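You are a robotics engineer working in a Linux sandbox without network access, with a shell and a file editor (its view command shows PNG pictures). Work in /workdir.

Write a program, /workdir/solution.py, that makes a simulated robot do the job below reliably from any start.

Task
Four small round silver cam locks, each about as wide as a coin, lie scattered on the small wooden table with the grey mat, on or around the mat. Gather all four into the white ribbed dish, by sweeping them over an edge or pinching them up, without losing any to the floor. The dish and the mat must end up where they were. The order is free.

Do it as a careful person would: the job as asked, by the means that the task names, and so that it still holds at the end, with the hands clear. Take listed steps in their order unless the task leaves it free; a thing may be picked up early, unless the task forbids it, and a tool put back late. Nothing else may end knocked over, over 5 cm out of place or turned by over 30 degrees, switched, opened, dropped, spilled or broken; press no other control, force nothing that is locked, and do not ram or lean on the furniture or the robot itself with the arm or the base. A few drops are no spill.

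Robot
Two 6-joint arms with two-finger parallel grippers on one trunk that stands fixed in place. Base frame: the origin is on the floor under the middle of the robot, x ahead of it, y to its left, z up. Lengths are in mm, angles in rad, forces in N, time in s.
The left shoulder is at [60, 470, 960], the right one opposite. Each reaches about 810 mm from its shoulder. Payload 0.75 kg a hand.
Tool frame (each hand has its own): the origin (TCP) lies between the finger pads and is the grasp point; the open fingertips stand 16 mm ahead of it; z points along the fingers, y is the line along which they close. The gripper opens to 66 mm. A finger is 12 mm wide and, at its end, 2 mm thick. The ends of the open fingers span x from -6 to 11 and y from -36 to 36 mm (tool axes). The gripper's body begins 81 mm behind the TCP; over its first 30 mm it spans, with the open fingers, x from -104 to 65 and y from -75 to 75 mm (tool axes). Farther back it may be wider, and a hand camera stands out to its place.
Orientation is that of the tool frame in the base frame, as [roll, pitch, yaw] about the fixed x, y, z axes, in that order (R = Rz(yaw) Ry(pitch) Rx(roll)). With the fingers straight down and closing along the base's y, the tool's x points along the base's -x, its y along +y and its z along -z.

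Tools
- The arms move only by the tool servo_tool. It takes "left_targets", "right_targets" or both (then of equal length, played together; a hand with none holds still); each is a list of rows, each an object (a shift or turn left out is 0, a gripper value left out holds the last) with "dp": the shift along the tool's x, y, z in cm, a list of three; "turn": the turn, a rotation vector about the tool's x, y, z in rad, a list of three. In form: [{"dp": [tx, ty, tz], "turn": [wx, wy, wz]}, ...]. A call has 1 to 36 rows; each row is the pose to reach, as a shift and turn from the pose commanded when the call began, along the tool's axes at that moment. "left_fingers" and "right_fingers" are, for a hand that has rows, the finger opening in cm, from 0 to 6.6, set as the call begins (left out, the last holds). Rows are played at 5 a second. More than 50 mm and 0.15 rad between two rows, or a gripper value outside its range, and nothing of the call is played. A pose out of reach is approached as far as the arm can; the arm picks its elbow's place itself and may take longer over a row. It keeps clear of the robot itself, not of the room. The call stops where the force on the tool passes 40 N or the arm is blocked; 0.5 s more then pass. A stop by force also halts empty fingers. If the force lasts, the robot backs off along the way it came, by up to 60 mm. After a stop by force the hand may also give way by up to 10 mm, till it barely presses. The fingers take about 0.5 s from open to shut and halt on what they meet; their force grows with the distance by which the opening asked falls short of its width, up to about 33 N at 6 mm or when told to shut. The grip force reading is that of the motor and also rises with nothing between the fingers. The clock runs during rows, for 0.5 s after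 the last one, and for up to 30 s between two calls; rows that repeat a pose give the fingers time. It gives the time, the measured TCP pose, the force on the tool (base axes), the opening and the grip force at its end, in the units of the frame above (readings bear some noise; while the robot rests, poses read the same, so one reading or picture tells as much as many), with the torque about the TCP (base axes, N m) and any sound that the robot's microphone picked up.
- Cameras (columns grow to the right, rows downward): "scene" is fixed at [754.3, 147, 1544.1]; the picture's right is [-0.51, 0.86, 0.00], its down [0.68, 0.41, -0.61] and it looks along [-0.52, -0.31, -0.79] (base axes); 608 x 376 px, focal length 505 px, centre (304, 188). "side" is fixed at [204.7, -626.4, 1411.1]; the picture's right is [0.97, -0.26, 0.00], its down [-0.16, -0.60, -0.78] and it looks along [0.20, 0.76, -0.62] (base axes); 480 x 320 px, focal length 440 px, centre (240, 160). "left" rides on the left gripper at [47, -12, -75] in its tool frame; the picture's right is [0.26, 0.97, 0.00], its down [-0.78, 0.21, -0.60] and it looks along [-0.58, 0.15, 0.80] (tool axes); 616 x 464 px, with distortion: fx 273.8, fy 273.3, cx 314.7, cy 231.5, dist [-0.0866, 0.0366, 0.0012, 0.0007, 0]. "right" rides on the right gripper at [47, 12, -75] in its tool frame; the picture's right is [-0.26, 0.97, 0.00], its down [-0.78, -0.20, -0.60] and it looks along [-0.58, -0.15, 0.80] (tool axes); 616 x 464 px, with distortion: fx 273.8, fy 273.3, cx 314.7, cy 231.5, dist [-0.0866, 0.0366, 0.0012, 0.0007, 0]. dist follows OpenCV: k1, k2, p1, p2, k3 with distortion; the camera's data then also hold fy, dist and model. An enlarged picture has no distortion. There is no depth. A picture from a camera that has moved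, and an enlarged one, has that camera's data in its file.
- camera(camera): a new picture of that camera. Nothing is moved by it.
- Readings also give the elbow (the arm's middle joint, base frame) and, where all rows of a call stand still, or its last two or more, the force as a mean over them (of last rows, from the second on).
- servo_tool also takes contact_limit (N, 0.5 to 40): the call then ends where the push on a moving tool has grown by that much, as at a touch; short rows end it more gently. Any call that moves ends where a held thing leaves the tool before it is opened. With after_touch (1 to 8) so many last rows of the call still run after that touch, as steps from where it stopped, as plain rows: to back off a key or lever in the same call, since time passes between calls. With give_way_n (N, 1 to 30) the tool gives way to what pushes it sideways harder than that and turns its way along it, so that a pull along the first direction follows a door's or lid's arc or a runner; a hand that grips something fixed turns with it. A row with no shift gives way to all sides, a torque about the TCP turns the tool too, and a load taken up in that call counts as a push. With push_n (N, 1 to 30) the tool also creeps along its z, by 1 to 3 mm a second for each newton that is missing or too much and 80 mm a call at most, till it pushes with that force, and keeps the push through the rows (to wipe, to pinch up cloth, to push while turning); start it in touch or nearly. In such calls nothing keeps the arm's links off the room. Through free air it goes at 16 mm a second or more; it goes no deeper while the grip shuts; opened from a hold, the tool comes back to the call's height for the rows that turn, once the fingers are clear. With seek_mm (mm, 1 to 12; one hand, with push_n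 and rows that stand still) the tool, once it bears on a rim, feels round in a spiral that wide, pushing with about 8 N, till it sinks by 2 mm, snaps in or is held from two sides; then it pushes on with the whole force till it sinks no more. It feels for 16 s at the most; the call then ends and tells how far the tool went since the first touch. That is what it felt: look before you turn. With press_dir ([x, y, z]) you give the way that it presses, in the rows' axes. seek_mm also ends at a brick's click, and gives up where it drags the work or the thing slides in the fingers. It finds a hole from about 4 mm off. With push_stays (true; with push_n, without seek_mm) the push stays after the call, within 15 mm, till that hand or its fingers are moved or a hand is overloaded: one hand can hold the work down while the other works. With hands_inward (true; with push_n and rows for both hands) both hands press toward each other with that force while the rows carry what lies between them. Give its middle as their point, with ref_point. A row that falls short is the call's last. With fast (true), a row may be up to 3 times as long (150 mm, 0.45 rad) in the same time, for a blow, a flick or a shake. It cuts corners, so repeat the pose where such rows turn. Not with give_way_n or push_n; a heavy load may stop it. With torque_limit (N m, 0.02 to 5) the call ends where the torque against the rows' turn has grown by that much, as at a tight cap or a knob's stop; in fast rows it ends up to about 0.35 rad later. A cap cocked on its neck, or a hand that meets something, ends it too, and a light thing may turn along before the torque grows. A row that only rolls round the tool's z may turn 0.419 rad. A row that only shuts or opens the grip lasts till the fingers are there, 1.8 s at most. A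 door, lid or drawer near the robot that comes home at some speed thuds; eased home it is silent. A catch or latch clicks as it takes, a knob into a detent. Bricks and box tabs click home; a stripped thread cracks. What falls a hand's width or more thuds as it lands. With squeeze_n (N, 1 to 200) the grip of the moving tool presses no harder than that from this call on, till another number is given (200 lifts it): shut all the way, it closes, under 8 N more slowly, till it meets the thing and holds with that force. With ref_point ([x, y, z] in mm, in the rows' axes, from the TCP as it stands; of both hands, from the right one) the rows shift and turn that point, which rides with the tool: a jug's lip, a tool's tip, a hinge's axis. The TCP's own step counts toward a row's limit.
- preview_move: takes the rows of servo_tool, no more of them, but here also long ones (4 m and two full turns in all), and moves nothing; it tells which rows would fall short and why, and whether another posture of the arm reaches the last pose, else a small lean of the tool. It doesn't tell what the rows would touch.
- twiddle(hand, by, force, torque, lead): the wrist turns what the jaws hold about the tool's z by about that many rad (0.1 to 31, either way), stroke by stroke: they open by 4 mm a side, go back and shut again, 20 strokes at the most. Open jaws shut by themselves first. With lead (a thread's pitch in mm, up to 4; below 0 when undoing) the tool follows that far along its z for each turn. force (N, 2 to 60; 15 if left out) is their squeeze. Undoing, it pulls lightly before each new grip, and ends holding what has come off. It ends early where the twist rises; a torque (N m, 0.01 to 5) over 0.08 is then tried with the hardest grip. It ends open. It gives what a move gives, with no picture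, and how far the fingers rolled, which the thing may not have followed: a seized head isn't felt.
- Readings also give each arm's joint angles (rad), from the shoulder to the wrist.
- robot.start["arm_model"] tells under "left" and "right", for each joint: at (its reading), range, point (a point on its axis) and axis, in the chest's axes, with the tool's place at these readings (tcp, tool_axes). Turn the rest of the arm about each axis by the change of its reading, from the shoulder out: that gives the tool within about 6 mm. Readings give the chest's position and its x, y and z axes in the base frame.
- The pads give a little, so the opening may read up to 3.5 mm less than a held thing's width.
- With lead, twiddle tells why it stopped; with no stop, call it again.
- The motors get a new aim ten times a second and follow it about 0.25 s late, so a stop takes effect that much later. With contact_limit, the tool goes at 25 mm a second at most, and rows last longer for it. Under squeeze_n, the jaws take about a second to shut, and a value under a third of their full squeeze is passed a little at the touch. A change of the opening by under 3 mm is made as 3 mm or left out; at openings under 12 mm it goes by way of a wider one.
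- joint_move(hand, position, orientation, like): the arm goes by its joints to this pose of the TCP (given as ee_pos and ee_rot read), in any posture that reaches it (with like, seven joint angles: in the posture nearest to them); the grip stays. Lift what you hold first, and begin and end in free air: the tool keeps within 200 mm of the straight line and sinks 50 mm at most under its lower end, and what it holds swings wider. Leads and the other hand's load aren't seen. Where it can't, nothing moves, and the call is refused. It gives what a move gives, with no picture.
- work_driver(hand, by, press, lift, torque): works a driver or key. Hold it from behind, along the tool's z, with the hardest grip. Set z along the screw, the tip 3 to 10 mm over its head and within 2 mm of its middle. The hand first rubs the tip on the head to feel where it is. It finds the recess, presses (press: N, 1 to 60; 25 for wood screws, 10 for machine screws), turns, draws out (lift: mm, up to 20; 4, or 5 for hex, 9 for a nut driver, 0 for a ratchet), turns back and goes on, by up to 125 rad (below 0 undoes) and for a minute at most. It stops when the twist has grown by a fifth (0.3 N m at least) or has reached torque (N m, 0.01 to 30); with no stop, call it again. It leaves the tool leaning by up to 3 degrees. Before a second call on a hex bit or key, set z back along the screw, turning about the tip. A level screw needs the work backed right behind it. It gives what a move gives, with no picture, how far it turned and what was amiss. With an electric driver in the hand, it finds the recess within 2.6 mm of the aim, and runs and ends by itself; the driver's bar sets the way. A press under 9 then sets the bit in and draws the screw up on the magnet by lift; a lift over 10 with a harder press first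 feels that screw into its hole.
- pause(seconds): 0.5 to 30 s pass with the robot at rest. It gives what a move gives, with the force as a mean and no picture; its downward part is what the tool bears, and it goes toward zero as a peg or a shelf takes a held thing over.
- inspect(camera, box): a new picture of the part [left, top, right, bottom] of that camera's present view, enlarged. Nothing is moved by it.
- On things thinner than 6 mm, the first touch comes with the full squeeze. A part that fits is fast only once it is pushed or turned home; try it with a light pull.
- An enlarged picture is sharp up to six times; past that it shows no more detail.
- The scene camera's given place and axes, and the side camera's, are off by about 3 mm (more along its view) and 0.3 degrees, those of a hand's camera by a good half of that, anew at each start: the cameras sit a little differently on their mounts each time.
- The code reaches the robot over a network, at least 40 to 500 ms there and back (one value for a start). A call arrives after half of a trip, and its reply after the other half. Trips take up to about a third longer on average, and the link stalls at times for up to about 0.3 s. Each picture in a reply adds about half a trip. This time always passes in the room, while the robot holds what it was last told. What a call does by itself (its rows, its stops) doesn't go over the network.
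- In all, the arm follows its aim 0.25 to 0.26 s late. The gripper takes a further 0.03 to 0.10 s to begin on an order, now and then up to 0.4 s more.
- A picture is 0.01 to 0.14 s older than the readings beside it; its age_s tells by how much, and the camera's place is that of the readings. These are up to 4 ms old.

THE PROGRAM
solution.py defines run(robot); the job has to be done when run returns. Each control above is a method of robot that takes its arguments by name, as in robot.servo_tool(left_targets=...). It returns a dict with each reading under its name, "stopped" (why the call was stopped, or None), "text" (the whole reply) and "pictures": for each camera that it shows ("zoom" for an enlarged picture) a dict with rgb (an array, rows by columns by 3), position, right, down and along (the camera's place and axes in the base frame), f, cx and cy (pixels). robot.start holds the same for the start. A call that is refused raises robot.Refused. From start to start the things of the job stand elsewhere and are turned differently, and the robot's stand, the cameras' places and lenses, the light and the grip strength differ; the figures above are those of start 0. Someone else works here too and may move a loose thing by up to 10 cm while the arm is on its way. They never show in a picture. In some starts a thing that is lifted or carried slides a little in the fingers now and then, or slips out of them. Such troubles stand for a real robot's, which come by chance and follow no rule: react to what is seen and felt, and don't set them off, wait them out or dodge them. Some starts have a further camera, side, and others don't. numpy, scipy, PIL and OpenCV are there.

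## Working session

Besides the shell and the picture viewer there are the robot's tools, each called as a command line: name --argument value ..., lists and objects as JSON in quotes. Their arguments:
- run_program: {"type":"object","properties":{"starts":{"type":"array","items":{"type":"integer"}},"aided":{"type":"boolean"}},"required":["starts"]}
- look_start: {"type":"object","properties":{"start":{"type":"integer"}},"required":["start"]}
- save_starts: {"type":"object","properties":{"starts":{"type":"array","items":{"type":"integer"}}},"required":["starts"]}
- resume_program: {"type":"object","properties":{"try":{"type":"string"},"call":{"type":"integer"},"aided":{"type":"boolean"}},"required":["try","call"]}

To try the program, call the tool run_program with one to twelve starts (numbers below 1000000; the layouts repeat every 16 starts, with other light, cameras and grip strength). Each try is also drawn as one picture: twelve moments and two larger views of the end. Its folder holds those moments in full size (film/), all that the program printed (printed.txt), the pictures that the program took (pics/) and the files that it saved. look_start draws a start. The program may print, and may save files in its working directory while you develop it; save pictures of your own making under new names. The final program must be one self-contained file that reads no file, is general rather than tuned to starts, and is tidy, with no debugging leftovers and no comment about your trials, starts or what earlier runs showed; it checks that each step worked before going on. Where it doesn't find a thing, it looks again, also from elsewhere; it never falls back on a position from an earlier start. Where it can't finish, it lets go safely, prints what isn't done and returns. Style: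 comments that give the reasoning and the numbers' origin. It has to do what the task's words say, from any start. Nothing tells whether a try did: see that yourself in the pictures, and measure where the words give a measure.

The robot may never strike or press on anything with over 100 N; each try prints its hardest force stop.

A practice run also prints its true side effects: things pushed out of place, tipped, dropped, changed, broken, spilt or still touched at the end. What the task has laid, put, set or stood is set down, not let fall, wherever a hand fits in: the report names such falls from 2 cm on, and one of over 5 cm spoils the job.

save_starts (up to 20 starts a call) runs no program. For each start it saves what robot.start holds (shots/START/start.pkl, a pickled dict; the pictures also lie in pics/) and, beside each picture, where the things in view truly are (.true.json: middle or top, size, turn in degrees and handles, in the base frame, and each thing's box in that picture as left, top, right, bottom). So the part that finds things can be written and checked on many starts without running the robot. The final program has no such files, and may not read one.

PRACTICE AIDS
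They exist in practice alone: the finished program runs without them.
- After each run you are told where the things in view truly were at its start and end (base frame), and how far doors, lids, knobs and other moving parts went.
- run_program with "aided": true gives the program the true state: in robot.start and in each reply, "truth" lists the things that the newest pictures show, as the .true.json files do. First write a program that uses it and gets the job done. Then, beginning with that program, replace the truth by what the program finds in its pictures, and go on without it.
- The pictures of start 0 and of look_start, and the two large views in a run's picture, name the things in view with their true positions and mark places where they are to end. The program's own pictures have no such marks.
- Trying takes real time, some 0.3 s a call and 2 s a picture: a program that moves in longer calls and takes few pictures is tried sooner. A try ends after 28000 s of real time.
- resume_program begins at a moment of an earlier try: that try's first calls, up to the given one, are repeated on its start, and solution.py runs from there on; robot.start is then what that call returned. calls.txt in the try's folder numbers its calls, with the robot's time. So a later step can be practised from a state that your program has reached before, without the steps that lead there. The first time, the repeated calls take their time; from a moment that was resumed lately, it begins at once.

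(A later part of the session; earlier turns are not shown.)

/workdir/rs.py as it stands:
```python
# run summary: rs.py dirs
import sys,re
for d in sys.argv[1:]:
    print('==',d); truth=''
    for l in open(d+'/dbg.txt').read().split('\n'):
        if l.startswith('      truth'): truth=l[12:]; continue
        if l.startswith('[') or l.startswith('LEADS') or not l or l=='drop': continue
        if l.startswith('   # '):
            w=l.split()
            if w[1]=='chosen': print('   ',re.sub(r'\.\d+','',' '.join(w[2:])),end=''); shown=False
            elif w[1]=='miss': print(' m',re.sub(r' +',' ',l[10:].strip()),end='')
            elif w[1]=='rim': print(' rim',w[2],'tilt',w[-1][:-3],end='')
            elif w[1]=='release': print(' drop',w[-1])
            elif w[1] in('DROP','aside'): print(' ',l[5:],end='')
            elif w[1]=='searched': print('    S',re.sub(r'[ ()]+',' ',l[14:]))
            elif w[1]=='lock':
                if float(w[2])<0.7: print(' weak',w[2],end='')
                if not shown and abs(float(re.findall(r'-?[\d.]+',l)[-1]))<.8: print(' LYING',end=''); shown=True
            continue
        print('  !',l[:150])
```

```bash
cd /workdir; cp /tmp/clean.py solution.py; python3 rs.py runs/021_start301{3,4} | cut -c1-200; grep -v "^   # \(dish\|inside\)" runs/021_start3013/dbg.txt | sed -E 's/[()]//g; s/ +/ /g; s/ lead.*//' | cut -c1-170 | head -120
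```

```text
== runs/021_start3013
    left [639 103 788] 40 m [ 0.7 0.6 -0.6]  ! TEXT ['stopped in row 2 (left hand): the held thing left the tool; the commanded pose is now the measured one'] stopped in row 2 (left hand): the held
  ! the left arm stopped: stopped in row 2 (left hand): the held thing left the tool; the commanded pose is now the measured one
    left [651 99 788] 43 weak 0.14 LYING  ! the lock is no longer in its place
    left [549. 103 788] 34 m [-0.2 0.2 -0.6]  ! TEXT ['stopped in row 3 (left hand): the held thing left the tool; the commanded pose is now the measured one'] stopped in row 3 (left hand): the held
  ! the left arm stopped: stopped in row 3 (left hand): the held thing left the tool; the commanded pose is now the measured one
    left [567 96 788] 34 m [-1.7 -0.3 -1.1]  ! the fingers didn't close on one lock
    left [578 89 788] 37 m [ 0.9 -1.2 -0.3] rim 0.51 tilt 44 drop 17.22
    left [599 163. 788] 34 m [-1.6 0.6 -0.1] rim 0.64 tilt 49 drop 22.57
    left [508 162 788] 28 m [-1.2 -1.1 0.5] rim 0.66 tilt 44 drop 19.59
    left [710 178 788] 46 m [-0.5 1.1 -0.3] rim 0.73 tilt 45 drop 19.30
  ! All four cam locks are in the dish.
== runs/021_start3014
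    right [487 -20 790] 19 weak 0.11 LYING  ! the lock is no longer in its place
    right [447. 39 790] 25 m [ 6.3 -3.7 0.2] m [-4. 0.9 2.3] m [ 3.9 -1.3 0.7] rim 0.58 tilt 20 drop 1.59
    right [472 76 790] 37 m [ 0.4 -3.6 2.6] rim 0.56 tilt 15 drop 0.99
    right [537 40 790] 40 m [ 2.6 -2.5 2.9] m [1.1 0.4 2.7] rim 0.68 tilt 10 drop -1.34
    right [577 -19 790] 40 m [ 4.7 -2.3 2.3] m [-1.1 -0.5 1.8] rim 0.62 tilt 20 drop 9.33
  ! All four cam locks are in the dish.
[1] t3.5 l to [ 250. 235. 1050.] miss rtz [-3.2 -2.5 11.3] rot 2.6 q4 1.92 F [11. 1. 7.] w 65.9
[3] t8.3 r to [ 250. -235. 1050.] miss rtz [-3.1 1.5 13.7] rot 3.1 q4 1.91 F [14. 1. 7.] w 65.9
 # locks [[509., 164., 788.], 0.96, [640., 103., 788.], 0.95, [549., 105., 788.], 0.87, [599., 164., 788.], 0.84, [545., 86., 788.], 0.68]
 # chosen left [639.5 103.4 788.1] 40.00
[14] t30.1 l to [611. 121. 868.] miss rtz [ 1.1 1.2 -0.9] rot 0.2 q4 1.22 F [-19. -0. 3.] w 32.0
 truth [510.0, 169.0, 794.0, 0, 550.0, 109.0, 794.0, 0, 600.0, 169.0, 794.0, 0, 640.0, 109.0, 794.0, 0]
 # lock 0.94 [640.8 119.6 790.3] [ 1.2 16.1 2.2] [-0. 0. 1.]
[16] t34.5 l to [634. 124. 830.] miss rtz [-0.3 -0.5 0.3] rot 0.1 q4 1.12 F [-19. -0. 4.] w 32.0
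 # lock 1.02 [640.5 119.3 791. ] [-0.2 -0.3 0.7] [ 0. -0. 1.]
[18] t37.4 l to [634. 124. 818.] miss rtz [0.6 0.5 0. ] rot 0.1 q4 1.12 F [-17. -1. 5.] w 32.0
[19] t39.8 l to [634. 124. 805.] miss rtz [0.2 0.7 0.4] rot 0.1 q4 1.12 F [-1. -0. 7.] w 32.0
 # lock 0.99 [640.1 119.7 792. ] [-0.4 0.4 1. ] [ 0. -0. 1.]
 # miss [ 0.7 0.6 -0.6]
TEXT ['stopped in row 2 left hand: the held thing left the tool; the commanded pose is now the measured one'] stopped in row 2 left hand: the held thing left the tool; th
[22] t45.1 l to [575. -24. 854.] miss rtz [-26.6 158.7 -48.5] rot 12.6 q4 1.13 F [-14. -1. 1.] w 0.0
the left arm stopped: stopped in row 2 left hand: the held thing left the tool; the commanded pose is now the measured one
[24] t50.2 l to [635. 126. 869.] miss rtz [ 3.5 -0.1 15.8] rot 1.6 q4 1.09 F [-1. 1. -8.] w 0.0
[25] t52.4 l to [635. 126. 869.] miss rtz [ 1.3 0.3 12.8] rot 1.1 q4 1.10 F [-9. -1. 1.] w 0.0
[26] t57.6 l to [ 250. 235. 1050.] miss rtz [-3.7 0.4 12.4] rot 3.3 q4 1.92 F [12. 2. 3.] w 0.0
 # locks [[652., 100., 788.], 0.98, [509., 164., 788.], 0.96, [549., 104., 788.], 0.83, [599., 164., 788.], 0.83]
 # chosen left [651.6 99.5 788.1] 43.00
[37] t79.6 l to [621. 119. 868.] miss rtz [ 0. 0.6 -0.4] rot 0.2 q4 1.22 F [-19. -1. 3.] w 32.0
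 truth [510.0, 169.0, 794.0, 0, 550.0, 109.0, 794.0, 0, 600.0, 169.0, 794.0, 0, 652.0, 105.0, 794.0, 0]
 # lock 0.94 [652.2 116.2 790.8] [ 0.6 16.6 2.7] [ 0. -0. 1.]
[39] t84.2 l to [645. 121. 830.] miss rtz [-0.7 -1. 0.2] rot 0.2 q4 1.10 F [-20. -1. 4.] w 32.0
 truth [510.0, 169.0, 794.0, 0, 550.0, 109.0, 794.0, 0, 600.0, 169.0, 794.0, 0, 710.0, 182.0, 794.0, 0]
 # lock 0.14 [653.6 105.4 792.6] [ 1.4 -10.7 1.8] [-0.4 0.9 -0. ]
the lock is no longer in its place
[42] t89.5 l to [644. 120. 869.] miss rtz [-1.7 0.9 -4.3] rot 0.4 q4 1.09 F [-1. -1. -9.] w 32.0
[43] t94.7 l to [ 250. 235. 1050.] miss rtz [-1.9 0.8 5.6] rot 1.3 q4 1.92 F [13. 0. 3.] w 32.0
 # locks [[509., 164., 788.], 0.96, [599., 164., 788.], 0.85, [549., 104., 788.], 0.84, [711., 179., 788.], 0.81]
 # chosen left [549. 103.8 788.1] 34.00
[60] t124.3 l to [526. 121. 868.] miss rtz [-0.1 0.3 2.1] rot 0.2 q4 1.53 F [-15. -1. 2.] w 32.0
 # lock 0.97 [549.6 120. 791.2] [ 0.6 16.2 3.1] [-0. 0. 1.]
[62] t128.2 l to [545. 124. 831.] miss rtz [ 0.7 -0.8 -0.3] rot 0.5 q4 1.48 F [-16. -1. 3.] w 32.0
 # lock 1.00 [550.4 119.7 791.8] [ 0.8 -0.3 0.6] [ 0. -0. 1.]
[64] t131.1 l to [545. 123. 819.] miss rtz [0.4 0.8 0.4] rot 0.5 q4 1.48 F [-13. -1. 4.] w 32.0
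[65] t133.4 l to [545. 123. 806.] miss rtz [-0.7 0.3 -0.1] rot 0.5 q4 1.49 F [-8. -1. 6.] w 32.0
 # lock 0.99 [550.1 120.1 792.2] [-0.3 0.4 0.5] [ 0. -0. 1.]
 # miss [-0.2 0.2 -0.6]
TEXT ['stopped in row 3 left hand: the held thing left the tool; the commanded pose is now the measured one'] stopped in row 3 left hand: the held thing left the tool; th
[68] t138.4 l to [575. -24. 854.] miss rtz [-110.2 106.8 -43.6] rot 13.0 q4 1.49 F [-11. 1. 4.] w 0.0
the left arm stopped: stopped in row 3 left hand: the held thing left the tool; the commanded pose is now the measured one
[70] t143.5 l to [547. 126. 869.] miss rtz [ 3.1 -1. 12.1] rot 2.0 q4 1.46 F [ -1. 0. -10.] w 0.0
[71] t148.1 l to [ 250. 235. 1050.] miss rtz [-4.8 -0.9 5.6] rot 2.7 q4 1.94 F [9. 0. 0.] w 0.0
 # locks [[508., 163., 788.], 0.99, [567., 96., 788.], 0.86, [599., 163., 788.], 0.85, [710., 179., 788.], 0.79]
 # chosen left [567.2 96.2 788.1] 34.00
[88] t178.1 l to [544. 113. 868.] miss rtz [-0.7 -1.5 -1.3] rot 0.8 q4 1.42 F [-17. 0. 3.] w 32.0
 truth [510.0, 168.0, 794.0, 0, 568.0, 101.0, 794.0, 0, 600.0, 168.0, 794.0, 0, 710.0, 182.0, 794.0, 0]
 # lock 0.98 [567.5 112.2 791.5] [ 0.3 16.1 3.4] [-0. -0. 1.]
[90] t181.8 l to [562. 116. 831.] miss rtz [-1. 0. -0.2] rot 0.2 q4 1.37 F [-16. -1. 4.] w 32.0
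 # lock 1.02 [567.8 112.2 792. ] [ 0.3 -0. 0.5] [ 0. -0. 1.]
[92] t184.9 l to [563. 116. 819.] miss rtz [2.2 0.6 0.6] rot 0.5 q4 1.37 F [-14. 1. 5.] w 32.0
[93] t186.6 l to [563. 116. 819.] miss rtz [-1.4 0.1 -1.6] rot 0.3 q4 1.38 F [20. -0. -8.] w 32.0
[94] t188.9 l to [563. 116. 806.] miss rtz [-1.8 -0.3 -0.3] rot 0.4 q4 1.38 F [-8. -1. 6.] w 32.0
 # lock 1.00 [567.7 112.2 792.8] [-0.1 0. 0.8] [ 0. -0. 1.]
 # miss [-1.7 -0.3 -1.1]
the fingers didn't close on one lock
[98] t198.2 l to [562. 116. 869.] miss rtz [-0.1 0.9 2.2] rot 0.4 q4 1.35 F [-1. 1. -9.] w 32.0
[99] t203.0 l to [ 250. 235. 1050.] miss rtz [-3.3 0.3 7.1] rot 1.2 q4 1.91 F [11. 1. 2.] w 32.0
 # locks [[509., 163., 788.], 0.97, [579., 89., 788.], 0.89, [599., 163., 788.], 0.85, [711., 179., 788.], 0.82]
 # chosen left [578.6 89.2 788.1] 37.00
[117] t234.1 l to [553. 108. 868.] miss rtz [-0. 0.7 0.4] rot 0.2 q4 1.42 F [-13. -0. 4.] w 32.0
 truth [510.0, 168.0, 794.0, 0, 579.0, 94.0, 794.0, 0, 600.0, 168.0, 794.0, 0, 710.0, 182.0, 794.0, 0]
 # lock 0.95 [579.5 105.7 790.9] [ 0.9 16.5 2.8] [-0. 0. 1.]
[119] t238.2 l to [574. 110. 831.] miss rtz [0.6 0.8 1.6] rot 0.1 q4 1.35 F [-18. -1. 4.] w 32.0
 # lock 1.02 [579.7 105.7 791.9] [ 0.2 -0. 1. ] [-0. -0. 1.]
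[121] t241.2 l to [574. 110. 819.] miss rtz [-0.4 0.6 -0.7] rot 0.3 q4 1.35 F [0. 0. 5.] w 32.0
[122] t243.6 l to [574. 110. 806.] miss rtz [ 0.7 -1.1 0. ] rot 0.5 q4 1.35 F [3. 0. 5.] w 32.0
 # lock 0.98 [579.6 105.9 792.2] [-0.2 0.2 0.3] [-0. -0. 1.]
 # miss [ 0.9 -1.2 -0.3]
[125] t251.9 l to [576. -25. 854.] miss rtz [-0.5 0.5 -2.4] rot 0.5 q4 0.84 F [-28. 0. 2.] w 13.3
 truth [510.0, 168.0, 794.0, 0, 580.0, -40.0, 843.0, 7, 600.0, 168.0, 794.0, 0, 710.0, 181.0, 794.0, 0]
 # rim 0.51 [577.6 -1.2 821.6] [1.2 1.9 0. ] 44.63
[127] t255.2 l to [584. -8. 842.] miss rtz [ 0.4 -0.4 -1.6] rot 0.2 q4 0.90 F [31. 1. -6.] w 13.3
[128] t257.1 l to [584. -8. 834.] miss rtz [-0.8 -0.1 -2.8] rot 0.8 q4 0.91 F [-8. -1. 4.] w 13.3
[129] t259.3 l to [584. -8. 822.] miss rtz [-0.4 2.6 0.1] rot 1.0 q4 0.92 F [1. 1. 4.] w 13.3
 # release [ 13.6 -9.7 -11.9] 17.22
[131] t264.7 l to [585. -5. 869.] miss rtz [-0.7 1. -0.3] rot 0.5 q4 0.90 F [ 0. -1. -9.] w 20.3
[132] t269.9 l to [ 250. 235. 1050.] miss rtz [-3.8 -1.7 8. ] rot 1.6 q4 1.92 F [12. 1. 2.] w 20.3
 # locks [[508., 163., 788.], 0.95, [599., 163., 788.], 0.88, [711., 178., 788.], 0.77]
 # chosen left [599.3 163. 788.1] 34.00
[149] t301.3 l to [574. 177. 868.] miss rtz [2.6 0.9 2.9] rot 0.6 q4 1.47 F [-18. -1. 2.] w 32.4
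 truth [510.0, 168.0, 794.0, 0, 586.0, -20.0, 794.0, 0, 600.0, 168.0, 794.0, 0, 710.0, 181.0, 794.0, 0]
 # lock 0.95 [598. 178.6 791.6] [-1.3 15.5 3.5] [-0. -0. 1.]
[151] t305.7 l to [592. 182. 832.] miss rtz [-0.5 -1.8 0.5] rot 0.2 q4 1.43 F [-15. -2. 4.] w 32.4
 # lock 0.99 [599.1 177.9 792. ] [ 1.1 -0.7 0.3] [ 0. -0. 1.]
[153] t308.7 l to [594. 181. 819.] miss rtz [-0. -0.3 0.6] rot 0.2 q4 1.42 F [-14. -1. 5.] w 32.4
[154] t311.1 l to [594. 181. 806.] miss rtz [-1.1 0.9 -0.1] rot 0.4 q4 1.44 F [-4. -0. 3.] w 32.4
 # lock 0.96 [599.7 177.9 792. ] [0.6 0. 0. ] [ 0. -0. 1.]
 # miss [-1.6 0.6 -0.1]
[157] t321.1 l to [567. -29. 854.] miss rtz [-1.8 -2.6 -2.7] rot 0.3 q4 0.96 F [-23. -2. 5.] w 12.1
 truth [510.0, 168.0, 794.0, 0, 568.0, -49.0, 843.0, 11, 586.0, -21.0, 794.0, 0, 710.0, 181.0, 794.0, 0]
 # rim 0.64 [573.6 -3.4 822.4] [ 0.8 -0.9 0. ] 49.79
[159] t324.4 l to [572. -13. 841.] miss rtz [-0.2 1.4 -1. ] rot 0.1 q4 1.01 F [24. 2. -7.] w 12.1
[160] t326.5 l to [572. -13. 828.] miss rtz [ 0.6 0.8 -0.4] rot 0.3 q4 1.01 F [-20. -3. 6.] w 12.1
 # release [ 5.1 -19.8 -5.4] 22.57
[162] t332.1 l to [573. -14. 869.] miss rtz [ 0.6 -1.5 -0.5] rot 0.6 q4 0.99 F [-0. 0. -9.] w 20.3
[163] t337.2 l to [ 250. 235. 1050.] miss rtz [-4.4 1.1 7.4] rot 1.5 q4 1.92 F [13. 1. 4.] w 20.3
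 # locks [[508., 163., 788.], 0.96, [711., 179., 788.], 0.77]
 # chosen left [508.4 162.8 788.1] 28.00
[179] t364.6 l to [489. 176. 868.] miss rtz [ 1.1 -1.3 1.8] rot 0.5 q4 1.74 F [-14. -1. 2.] w 32.4
 truth [510.0, 168.0, 794.0, 0, 574.0, -36.0, 794.0, 0, 586.0, -21.0, 794.0, 0, 710.0, 181.0, 794.0, 0]
 # lock 0.96 [508.7 178.2 791.2] [ 0.3 15.4 3.1] [ 0. -0. 1.]
[181] t369.2 l to [505. 181. 831.] miss rtz [0.7 1.4 1.1] rot 0.5 q4 1.71 F [-13. -1. 4.] w 32.4
 # lock 0.98 [508.4 178. 792.9] [-0.3 -0.2 1.7] [ 0. -0. 1.]
[183] t372.0 l to [505. 181. 820.] miss rtz [-0.6 -0. -1.7] rot 0.3 q4 1.72 F [1. 1. 5.] w 32.4
[184] t374.3 l to [505. 181. 807.] miss rtz [-0.7 -0.4 0.5] rot 0.3 q4 1.72 F [ 2. -0. 5.] w 32.4
 # lock 0.99 [509.2 178.2 792.9] [0.8 0.2 0. ] [ 0. -0. 1.]
 # miss [-1.2 -1.1 0.5]
[187] t384.0 l to [566. -17. 854.] miss rtz [-0.1 -0.6 -0.9] rot 0.4 q4 0.96 F [-24. 0. 2.] w 13.3
 truth [570.0, -34.0, 846.0, 17, 574.0, -36.0, 794.0, 0, 586.0, -21.0, 794.0, 0, 710.0, 181.0, 794.0, 0]
 # rim 0.66 [572.6 -2.1 821.4] [ 1.5 -0.1 0. ] 44.69
[189] t387.2 l to [570. 1. 844.] miss rtz [-0.8 1. -1.2] rot 0.6 q4 1.04 F [26. -1. -7.] w 13.3
[190] t389.8 l to [570. 1. 826.] miss rtz [-0.9 0.6 -1. ] rot 0.3 q4 1.06 F [5. 1. 5.] w 13.3
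 # release [ 3.8 -2.9 -8.6] 19.59
[192] t394.9 l to [569. 2. 869.] miss rtz [-0.1 -0.5 1.3] rot 0.4 q4 1.05 F [-0. 0. -8.] w 20.3
[193] t400.1 l to [ 250. 235. 1050.] miss rtz [-5.3 1.2 6.6] rot 1.6 q4 1.93 F [8. 2. 0.] w 20.3
[198] t411.1 r to [522. -41. 912.] miss rtz [-4. -0.4 -0.4] rot 0.5 q4 0.98 F [-27. 0. -2.] w 65.9
 truth [572.0, -6.0, 796.0, 90, 574.0, -35.0, 794.0, 0, 587.0, -21.0, 794.0, 0, 710.0, 181.0, 794.0, 0]
```

```bash
cd /workdir && md5sum solution.py final_v1.py && wc -l solution.py && ls runs | tail -8
```

```text
bc039595276e01a3e6172c7c999f31b5  solution.py
bc039595276e01a3e6172c7c999f31b5  final_v1.py
1130 solution.py
020_start3012
020_start3013
020_start3014
020_start3015
020_start3016
021_start3013
021_start3014
021_start3015
```

```bash
cd /workdir && sed -n 1,420p solution.py
```

```text
"""Pinch up the four cam locks one by one and set them down in the ribbed dish.

The job goes in rounds: park the arms, look, take the easiest lock. So a lock that was moved or has
slipped is simply found again, and the last look is the proof that all four are in. Only where a
lock has come to lie tight against the dish is the dish slid aside, and back at the end.

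The fixed cameras tell where things lie. The arms read their own pose only to some millimetres and
degrees, so each pinch and each set-down is aimed anew with the hand's camera, whose error is the
fingers' error and cancels out. Lengths are in mm, angles in rad.
"""
from collections import namedtuple
from contextlib import contextmanager, suppress
from functools import partial

import cv2
import numpy as np
from scipy import ndimage
from scipy.optimize import minimize
from scipy.spatial.transform import Rotation

UP = np.array([0.0, 0.0, 1.0])

# The things of the job, measured in enlarged pictures.
LOCKS = 4
LOCK_RADIUS, LOCK_HEIGHT, CHAMFER = 7.4, 12.0, 1.2
MAT_THICKNESS = 8.0
RIM_RADIUS, RIM_TUBE = 42.8, 2.5      # the rim is a round bead; a dish's place is the bead's middle
RIM_HEIGHT = 44.0                     # bead above the table
DISH_DEPTH = 36.0                     # bead above the dish's floor
DISH_INSIDE, DISH_FOOT = 38.5, 43.5   # radius of the wall inside, and outside at the foot


def unit(v):
    return v / np.linalg.norm(v, axis=-1, keepdims=True)


def level(angle):
    """Horizontal unit vector(s) with this heading."""
    return np.stack([np.cos(angle), np.sin(angle), np.zeros_like(angle)], -1)


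def apart(a, b):
    """Horizontal distance."""
    return np.linalg.norm((np.asarray(a) - np.asarray(b))[..., :2], axis=-1)


def at_height(point, z):
    return np.array([point[0], point[1], z])

# ---------------------------------------------------------------------------------------- pictures

def project(pic, points):
    """Pixels of base-frame points; what lies behind or far beside the camera falls off the picture."""
    d = np.asarray(points, float) - pic["position"]
    depth = np.maximum(d @ pic["along"], 1e-3)
    x, y = np.clip(d @ pic["right"] / depth, -3, 3), np.clip(d @ pic["down"] / depth, -3, 3)
    if "dist" in pic:
        k1, k2, p1, p2, k3 = pic["dist"]
        r = x * x + y * y
        g = 1 + r * (k1 + r * (k2 + r * k3))
        x, y = (x * g + 2 * p1 * x * y + p2 * (r + 2 * x * x),
                y * g + p1 * (r + 2 * y * y) + 2 * p2 * x * y)
    return np.stack([pic["cx"] + pic["f"] * x, pic["cy"] + pic.get("fy", pic["f"]) * y], -1)


def colours(pic, points):
    """The picture's colours at a 2-D array of points, NaN where they are out of view."""
    uv = (project(pic, points) - 0.5).astype(np.float32)
    return cv2.remap(pic["rgb"].astype(np.float32), uv[..., 0], uv[..., 1], cv2.INTER_LINEAR,
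                     borderMode=cv2.BORDER_CONSTANT, borderValue=(np.nan,) * 3)


def pixel_size(pic, point):
    return (point - pic["position"]) @ pic["along"] / pic["f"]


def level_grid(centre, half, step):
    """Square of points in the horizontal plane through centre; sampling it gives a view from above."""
    g = np.arange(-round(half / step), round(half / step) + 1) * step
    x, y = np.meshgrid(g, g)
    return centre + np.stack([x, y, 0 * x], -1)


def along_sight(pic, points, z):
    """Where the lines of sight to points cross this height."""
    sight = points - pic["position"]
    return pic["position"] + sight * (z - pic["position"][..., 2:]) / sight[..., 2:]


def turned(pic, turn):
    """The same picture, with its camera's axes turned."""
    return pic and dict(pic, **{key: turn.apply(pic[key]) for key in ("right", "down", "along")})


def peaks(score, radius, least):
    """(row, column) of the local maxima above least, the best first."""
    found = np.argwhere((score == ndimage.maximum_filter(score, 2 * radius + 1)) & (score > least))
    return sorted(map(tuple, found), key=lambda at: -score[at])


def enlarge(robot, camera, view, point, half):
    """Enlarged picture of the surroundings of a point, or None if they are out of this view."""
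    frame = np.array(view["rgb"].shape[1::-1])
    around = project(view, point + half * np.vstack([level(np.arange(8) * np.pi / 4), UP / 4, -UP / 4]))
    low, high = np.maximum(around.min(0), 0), np.minimum(around.max(0), frame)
    if (high - low).min() < 6:
        return None
    size = frame * np.clip(((high - low) / frame).max(), 1 / 6, 1)      # sharp up to six times
    corner = np.clip((low + high - size) / 2, 0, frame - size)
    box = [int(v) for v in np.r_[corner, corner + size].round()]
    return robot.inspect(camera=camera, box=box)["pictures"]["zoom"]


# ------------------------------------------------------------------------------------------- table

class Outline:
    """The convex outline of some points, seen from above."""

    def __init__(self, points):
        self.corners = cv2.convexHull(points[:, :2].astype(np.float32))[:, 0]
        self.area = cv2.contourArea(self.corners)
        self.inward = unit((np.roll(self.corners, -1, 0) - self.corners)[:, ::-1] * (-1, 1))

    def depths(self, points):
        """How far points are inside of each side."""
        return points[..., :2] @ self.inward.T - (self.corners * self.inward).sum(1)

    def within(self, points):
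        return self.depths(points).min(-1)


class Table:
    """What has been seen of the wooden top that the dish stands on, and of the mat on it."""

    def __init__(self, dish):
        self.centre = dish - RIM_HEIGHT * UP
        self.top = Outline(dish + 80 * level(np.arange(12) * np.pi / 6))
        self.mat, self.mat_seen = self.top, 0.0         # until the mat is seen, it may be anywhere

    def ground(self, points):
        return self.centre[2] + MAT_THICKNESS * (self.mat.within(points) > 0)

    def extend(self, pic, dish):
        """Add what a picture shows; returns the top's outline in that picture, or None."""
        grid = level_grid(self.centre, 480, 4)
        red, green, blue = colours(pic, grid).transpose(2, 0, 1) + 1
        steep = apart(grid, pic["position"]) < 1.3 * (pic["position"] - grid)[..., 2]   # or shelves behind join in
        lit, known = (red > 45) & (green > 0.58 * red), steep & (self.top.within(grid) > 0)   # not black, not red
        if (lit & known).sum() < 100:
            return None
        # Wood has 0.5 to 0.7 as much blue as red, by the colour cast; the grey mat 1.4 times wood's share.
        brown = blue / red < 1.18 * min(np.percentile((blue / red)[lit & known], 20), 0.72)
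        parts, _ = ndimage.label(ndimage.binary_opening(steep & lit & brown, iterations=2))
        wood = grid[np.isin(parts, parts[known & (parts > 0)])][:, :2]
        if len(wood) < 100:
            return None
        self.top = Outline(np.vstack([self.top.corners, wood]))
        grey = lit & ~brown & (self.top.within(grid) > 6) & ~behind_dish(pic, grid, dish, 8)
        parts, count = ndimage.label(ndimage.binary_opening(grey, iterations=4))
        for part in range(1, count + 1):
            patch = Outline(cv2.boxPoints(cv2.minAreaRect(grid[parts == part][:, :2].astype(np.float32))))
            area = np.sum(parts == part) * 4 ** 2
            if area > max(0.7 * patch.area, 120 ** 2, 1.5 * self.mat_seen):     # a rectangle, and much more of it
                self.mat, self.mat_seen = patch, area
        if not self.mat_seen:
            self.mat = self.top
        return Outline(wood)

    def tiles(self, size):
        """Middles of squares that cover the top, from the middle outward."""
        low, high = self.top.corners.min(0), self.top.corners.max(0)
        count = np.maximum(np.ceil((high - low) / size - 0.1), 1).astype(int)
        middles = [at_height(low + (high - low) * (np.array(index) + 0.5) / count, self.centre[2])
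                   for index in np.ndindex(*count)]
        return sorted(middles, key=lambda middle: apart(middle[:2], (low + high) / 2))


# -------------------------------------------------------------------------------------------- dish

# lean: how the picture shows it turned, which is the camera's error; share: of its outline that shows
Dish = namedtuple("Dish", "centre lean share")


def behind_dish(pic, points, dish, margin):
    """Which points of the table lie under the dish, or are hidden by it from this camera."""
    return np.any([apart(along_sight(pic, points, dish[2] - drop), dish) < RIM_RADIUS + margin
                   for drop in np.linspace(0, dish[2] - points[..., 2].mean(), 4)], 0)


def dish_edges(pic, centre, lean):
    """The dish's clear edges: points on them, and normals toward their darker side.

    Where the outer wall faces the camera, they are the rim against the inside and the foot;
    elsewhere it is the rim against the table.
    """
    up, out = lean.apply(UP), lean.apply(level(np.linspace(0, 2 * np.pi, 72, endpoint=False)))
    points, normals = [], []
    for radius, drop, side, facing in ((RIM_RADIUS, 0, 1, False), (RIM_RADIUS, 0, -1, True),
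                                       (DISH_FOOT - RIM_TUBE, RIM_HEIGHT - 3, 1, True)):
        ring = centre + radius * out - drop * up
        view = unit(pic["position"] - ring)
        normal = side * unit(np.cross(np.cross(up, out), view))
        use = ((view * out).sum(1) > 0.2) == facing
        points.append((ring + RIM_TUBE * normal)[use])
        normals.append(normal[use])
    return np.vstack(points), np.vstack(normals)


def fit_dish(pic, centre):
    """Pull the dish's outline onto the picture's edges; its known size gives the distance."""
    size, lean = pixel_size(pic, centre), Rotation.identity()
    step = max(0.25, size / 2)
    for reach in (9, 6, 4, 2.5, 2.5, 2.5):
        points, normals = dish_edges(pic, centre, lean)
        offsets = np.arange(-reach - 2 * step, reach + 2.5 * step, step)
        rgb = colours(pic, points[:, None] + offsets[:, None] * normals[:, None])
        if np.isfinite(rgb).mean() < 0.2:
            return Dish(centre, lean, 0.0)
        white = np.log(rgb[..., 2] + 10)                    # blue parts white from wood best
        light = rgb[..., 0] / (np.nanpercentile(rgb[..., 0], 85) + 1)   # rules out edges of the black fingers
        fall = np.nan_to_num(white[:, :-4] - white[:, 4:]) * (light[:, :-4] > 0.45) * (light[:, 4:] > 0.3)
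        use = fall.max(1) > 0.1
        near = np.maximum(fall - 0.6 * fall.max(1, keepdims=True), 0)
        near *= abs(np.arange(fall.shape[1]) - fall.argmax(1)[:, None]) <= 3
        shift = ((near * offsets[2:-2]).sum(1) / np.maximum(near.sum(1), 1e-9))[use]
        # The unknowns are a shift and a turn, the latter in mm at the rim; the turn is drawn toward zero.
        effect = np.hstack([normals, np.cross(points - centre, normals)[:, :2] / RIM_RADIUS])[use]
        so_far, pull = np.r_[0, 0, 0, lean.as_rotvec()[:2] * RIM_RADIUS], np.diag([1e-5] * 3 + [0.2] * 2)
        change = np.zeros(5)
        for scale in np.linspace(reach, max(reach / 4, 0.6), 8):        # edges that stay far off count ever less
            weighted = effect.T / (1 + ((effect @ change - shift) / scale) ** 2)
            change = np.linalg.solve(weighted @ effect + pull, weighted @ shift - pull @ so_far)
        centre, lean = centre + change[:3], Rotation.from_rotvec(np.r_[(so_far + change)[3:] / RIM_RADIUS, 0])
    return Dish(centre, lean, np.sum(abs(effect @ change - shift) < max(0.8, 0.6 * size)) / len(points))


def dish_guesses(pic, around, half, heights):
    """Places where a white ring of the rim's size shows at one of these heights, the best first."""
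    step = 2.0
    off = apart(level_grid(np.zeros(3), 54, step), np.zeros(3)) - RIM_RADIUS
    window = (abs(off) < 10) / np.sum(abs(off) < 10)
    ring = np.exp(-0.5 * (off / 2.5) ** 2)
    ring -= (ring * window).sum()
    ring *= window / np.sqrt((ring ** 2 * window).sum())
    guesses = []
    for z in heights:
        grid = level_grid(at_height(around, z), half + 54, step)
        white = np.log(colours(pic, grid)[..., 2] + 20)
        if np.isfinite(white).any():
            white = np.nan_to_num(white - np.nanmedian(white))
            variance = cv2.filter2D(white ** 2, -1, window) - cv2.filter2D(white, -1, window) ** 2
            score = cv2.filter2D(white, -1, ring) / np.sqrt(np.maximum(variance, 0) + 0.05 ** 2)
            score[abs(grid - around)[..., :2].max(-1) > half] = 0
            guesses += [(score[at], grid[at]) for at in peaks(score, 15, 0.12)[:3]]
    return [place for _, place in sorted(guesses, key=lambda guess: -guess[0])]


def find_dish(pic, around, half, heights):
    """The best fitting dish in this picture."""
    fits = [fit_dish(pic, guess) for guess in dish_guesses(pic, around, half, heights)[:8]] if pic else []
    fits = [dish for dish in fits if min(heights) - 30 < dish.centre[2] < max(heights) + 30
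            and unit(pic["position"] - dish.centre)[2] > 0.25]          # seen edge on, any line would fit
    return max(fits + [Dish(around, Rotation.identity(), 0.0)], key=lambda dish: dish.share)


# ------------------------------------------------------------------------------------------- locks

# match: the share of its edges that show, and up to 0.2 for its cross
Lock = namedtuple("Lock", "middle axis match")
LIKELY, SURE = 0.52, 0.65             # a corner of the mat or of a finger matches up to 0.5


def edge_field(rgb, sigma):
    """Sharp edges as complex numbers: twice their direction, and a length that levels off at 1.

    Polished metal may be lighter or darker than its ground, so an edge's sign is dropped.
    Soft shadows are taken out as what a wider blur leaves.
    """
    seen = np.isfinite(rgb[..., 0])
    nearest = ndimage.distance_transform_edt(~seen, return_distances=False, return_indices=True)
    shade = np.log(rgb[tuple(nearest)] + 10)
    sharp = cv2.GaussianBlur(shade, (0, 0), sigma) - cv2.GaussianBlur(shade, (0, 0), 3 * sigma)
    gy, gx = np.gradient(sharp, axis=(0, 1))
    power = (gx ** 2 + gy ** 2).sum(-1)
    return ((gx + 1j * gy) ** 2).sum(-1) / (power + 4 * np.median(power[seen]) + 1e-9) * seen


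def lock_edges(axis, sight, across):
    """A lock's visible edges as complex places across the line of sight, and their weights."""
    def flat(points):
        return points @ across / (1 + points @ sight / (sight @ sight))
    near = axis if axis @ sight < 0 else -axis
    beside = unit(np.cross(near, sight + 1e-3))
    angle = np.linspace(0, 2 * np.pi, 73)[:, None]
    out = np.cos(angle) * beside + np.sin(angle) * np.cross(near, beside)
    end, shoulder = near * LOCK_HEIGHT / 2, near * (LOCK_HEIGHT / 2 - CHAMFER)
    along = np.linspace(-1, 1, 15)[:, None] * shoulder
    lines = [(end + (LOCK_RADIUS - CHAMFER) * out, near + 0 * out), (shoulder + LOCK_RADIUS * out, out + near),
             (-shoulder + LOCK_RADIUS * out, out), (-end + (LOCK_RADIUS - CHAMFER) * out, out - near),
             (along + LOCK_RADIUS * beside, near + 0 * along), (along - LOCK_RADIUS * beside, near + 0 * along)]
    places = np.concatenate([flat((points[1:] + points[:-1]) / 2) for points, _ in lines])
    steps = np.concatenate([np.diff(flat(points)) * (facing[1:] @ sight < 0) for points, facing in lines])
    return places, -steps.conj() ** 2 / (abs(steps) + 1e-9) / abs(steps).sum()


def near_end(pic, lock):
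    """The middle of the lock's end that faces the camera."""
    return lock.middle + LOCK_HEIGHT / 2 * lock.axis * np.sign(lock.axis @ (pic["position"] - lock.middle))


def weigh_face(pic, lock):
    """Mend a match by that end's looks: a dark cross counts for it, red paint or a black finger against."""
    ring = Rotation.align_vectors([lock.axis], [UP])[0].apply(level(np.arange(16) * np.pi / 8))
    rgb = colours(pic, near_end(pic, lock) + np.array([0.5 * ring, 5.3 * ring]))
    cross, metal = np.median(np.nan_to_num(rgb), axis=1) + 10
    if metal[1] < 0.6 * metal[0] or metal.mean() < 0.3 * (np.percentile(pic["rgb"][::8, ::8], 75) + 10):
        return lock._replace(match=0.0)
    return lock._replace(match=lock.match + 0.2 * np.clip(np.log(metal.sum() / cross.sum()) / 0.5, 0, 1))


def fit_lock(pic, middle, reach):
    """The lock within reach of this point, by its edges; its size gives the distance."""
    if pic is None:
        return Lock(middle, UP, 0.0)
    step = 0.2
    sight = middle - pic["position"]
    right = unit(np.cross(sight, pic["down"]))
    across = right + 1j * np.cross(unit(sight), right)
    half = round((reach + 12) / step)
    plane = step * (np.arange(-half, half) + 1j * np.arange(-half, half)[:, None])
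    rgb = colours(pic, middle + (plane[..., None] * across.conj()).real)
    if np.isfinite(rgb).mean() < 0.5:
        return Lock(middle, UP, 0.0)
    field = edge_field(rgb, max(0.25, 0.8 * pixel_size(pic, middle)) / step)
    spectrum = np.fft.fft2(field)

    def slide(size, axis):
        """The best place for the edges of a lock in one pose."""
        places, weights = lock_edges(axis, sight, across)
        rows, columns = (np.round(part * size / step).astype(int) for part in (places.imag, places.real))
        pattern = np.zeros_like(field)
        np.add.at(pattern, (rows, columns), weights.conj())
        score = np.fft.ifft2(spectrum * np.fft.fft2(pattern).conj()).real * (abs(plane) <= reach)
        return score.max(), plane.flat[score.argmax()], size, axis

    def refine(place, size, axis):
        """Mend place and size, and the axis too, since the camera's lean is some degrees off."""
        def pose(m):
            turn = Rotation.from_rotvec((m[3] * across.real + m[4] * across.imag + m[5] * unit(sight)) / 5)
            return place + m[0] + 1j * m[1], size + m[2] / 8, turn.apply(axis)

        def misfit(m):
            at, scale, leaning = pose(m)
            places, weights = lock_edges(leaning, sight, across)
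            at = (at + scale * places) / step
            shown = ndimage.map_coordinates(field, [at.imag + half, at.real + half], order=1)
            return 0.03 * m[3:] @ m[3:] - (shown @ weights).real

        fit = minimize(misfit, np.zeros(6), method="Nelder-Mead",
                       options={"initial_simplex": 0.3 * np.eye(7, 6, -1), "xatol": 0.03, "fatol": 0.002})
        at, scale, leaning = pose(fit.x)
        return Lock(pic["position"] + (sight + (at * across.conj()).real) / scale, leaning, -fit.fun)

    def best(axes):
        starts = sorted((slide(size, axis) for axis in axes for size in (0.95, 1, 1.05)), key=lambda start: -start[0])
        return max((weigh_face(pic, refine(*start[1:])) for start in starts[:4]), key=lambda lock: lock.match)

    lock = best([UP, *level(np.arange(18) * np.pi / 18)])               # standing or lying
    if 0.3 < lock.match < SURE:
        leaning = best(unit(UP + level(np.arange(16) * np.pi / 8)))     # on a wall, or on the mat's edge
        return leaning if leaning.match > SURE else lock
    return lock


def find_locks(pic, centre, half, wanted=None, least=LIKELY):
    """The locks near the horizontal plane through centre; wanted masks the places to try."""
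    step = 0.5
    grid = level_grid(centre, half + 10, step)
    rgb = colours(pic, grid) if pic else np.nan
    if np.isfinite(rgb).mean() < 0.02:
        return []
    field = edge_field(rgb, max(0.4, 0.8 * pixel_size(pic, centre)) / step)
    # Around a lock edges run every way and cancel; along the mat's border or the grain they add up.
    mixed = ndimage.gaussian_filter(abs(field), 9) - abs(ndimage.gaussian_filter(field, 9))
    mixed *= (abs(grid - centre).max(-1) <= half) & (wanted(grid) if wanted else True)
    fits = []
    while mixed.max() > 0.33 and len(fits) < 16:
        tried = grid[np.unravel_index(mixed.argmax(), mixed.shape)]
        lock = fit_lock(pic, tried, 8)
        end_shows = abs(lock.axis @ unit(pic["position"] - lock.middle)) > 0.3
        places = along_sight(pic, np.array([lock.middle, near_end(pic, lock) if end_shows else lock.middle]), centre[2])
        mixed *= (apart(grid, tried) > 9) & ((apart(grid, places[0]) > 12) | (lock.match < LIKELY))
        fits.append((lock, places))
    # Fits that share their middle or the end that shows are one lock.
    return [lock for lock, places in fits if lock.match > least
            and not any(rival.match > lock.match and apart(places, at).min() < 10 for rival, at in fits)]


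# --------------------------------------------------------------------------------------------- arm

WRIST_TO_TCP, ARM_LINK = 200.0, 303.0         # from the arm's model; upper arm and forearm are about equal
# How far a joint's command has to run ahead before friction lets the joint follow, for a falling
# and a rising angle. The shoulder's is the large one. These are first values; the moves tune them.
FIRST_LEAD = np.array([[-2.5, -50, -14, -4, -8, -4], [2.5, -5, 3, 4, 4, 4]]) / 1000
NO_MOVE = 0.0012                      # a joint's step that shifts the fingers by well under 1 mm
EMPTY, OVERFULL = 6.0, 21.0           # one lock between the fingers reads 10 to 19, as it is turned


class Interrupted(Exception):
    """A step did not go as planned; the job takes a new look at the table."""


def attitude(heading, tilt, bank=0.0):
    """Tool axes: fingers leaning by tilt toward heading and closing across it, camera behind them."""
    return Rotation.from_euler("xyz", [bank, np.pi - tilt, heading]).as_matrix()


def turn_between(start, end):
    """Rotation vector from one set of tool axes to another, in the former's axes."""
    return Rotation.from_matrix(start.T @ end).as_rotvec()
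```

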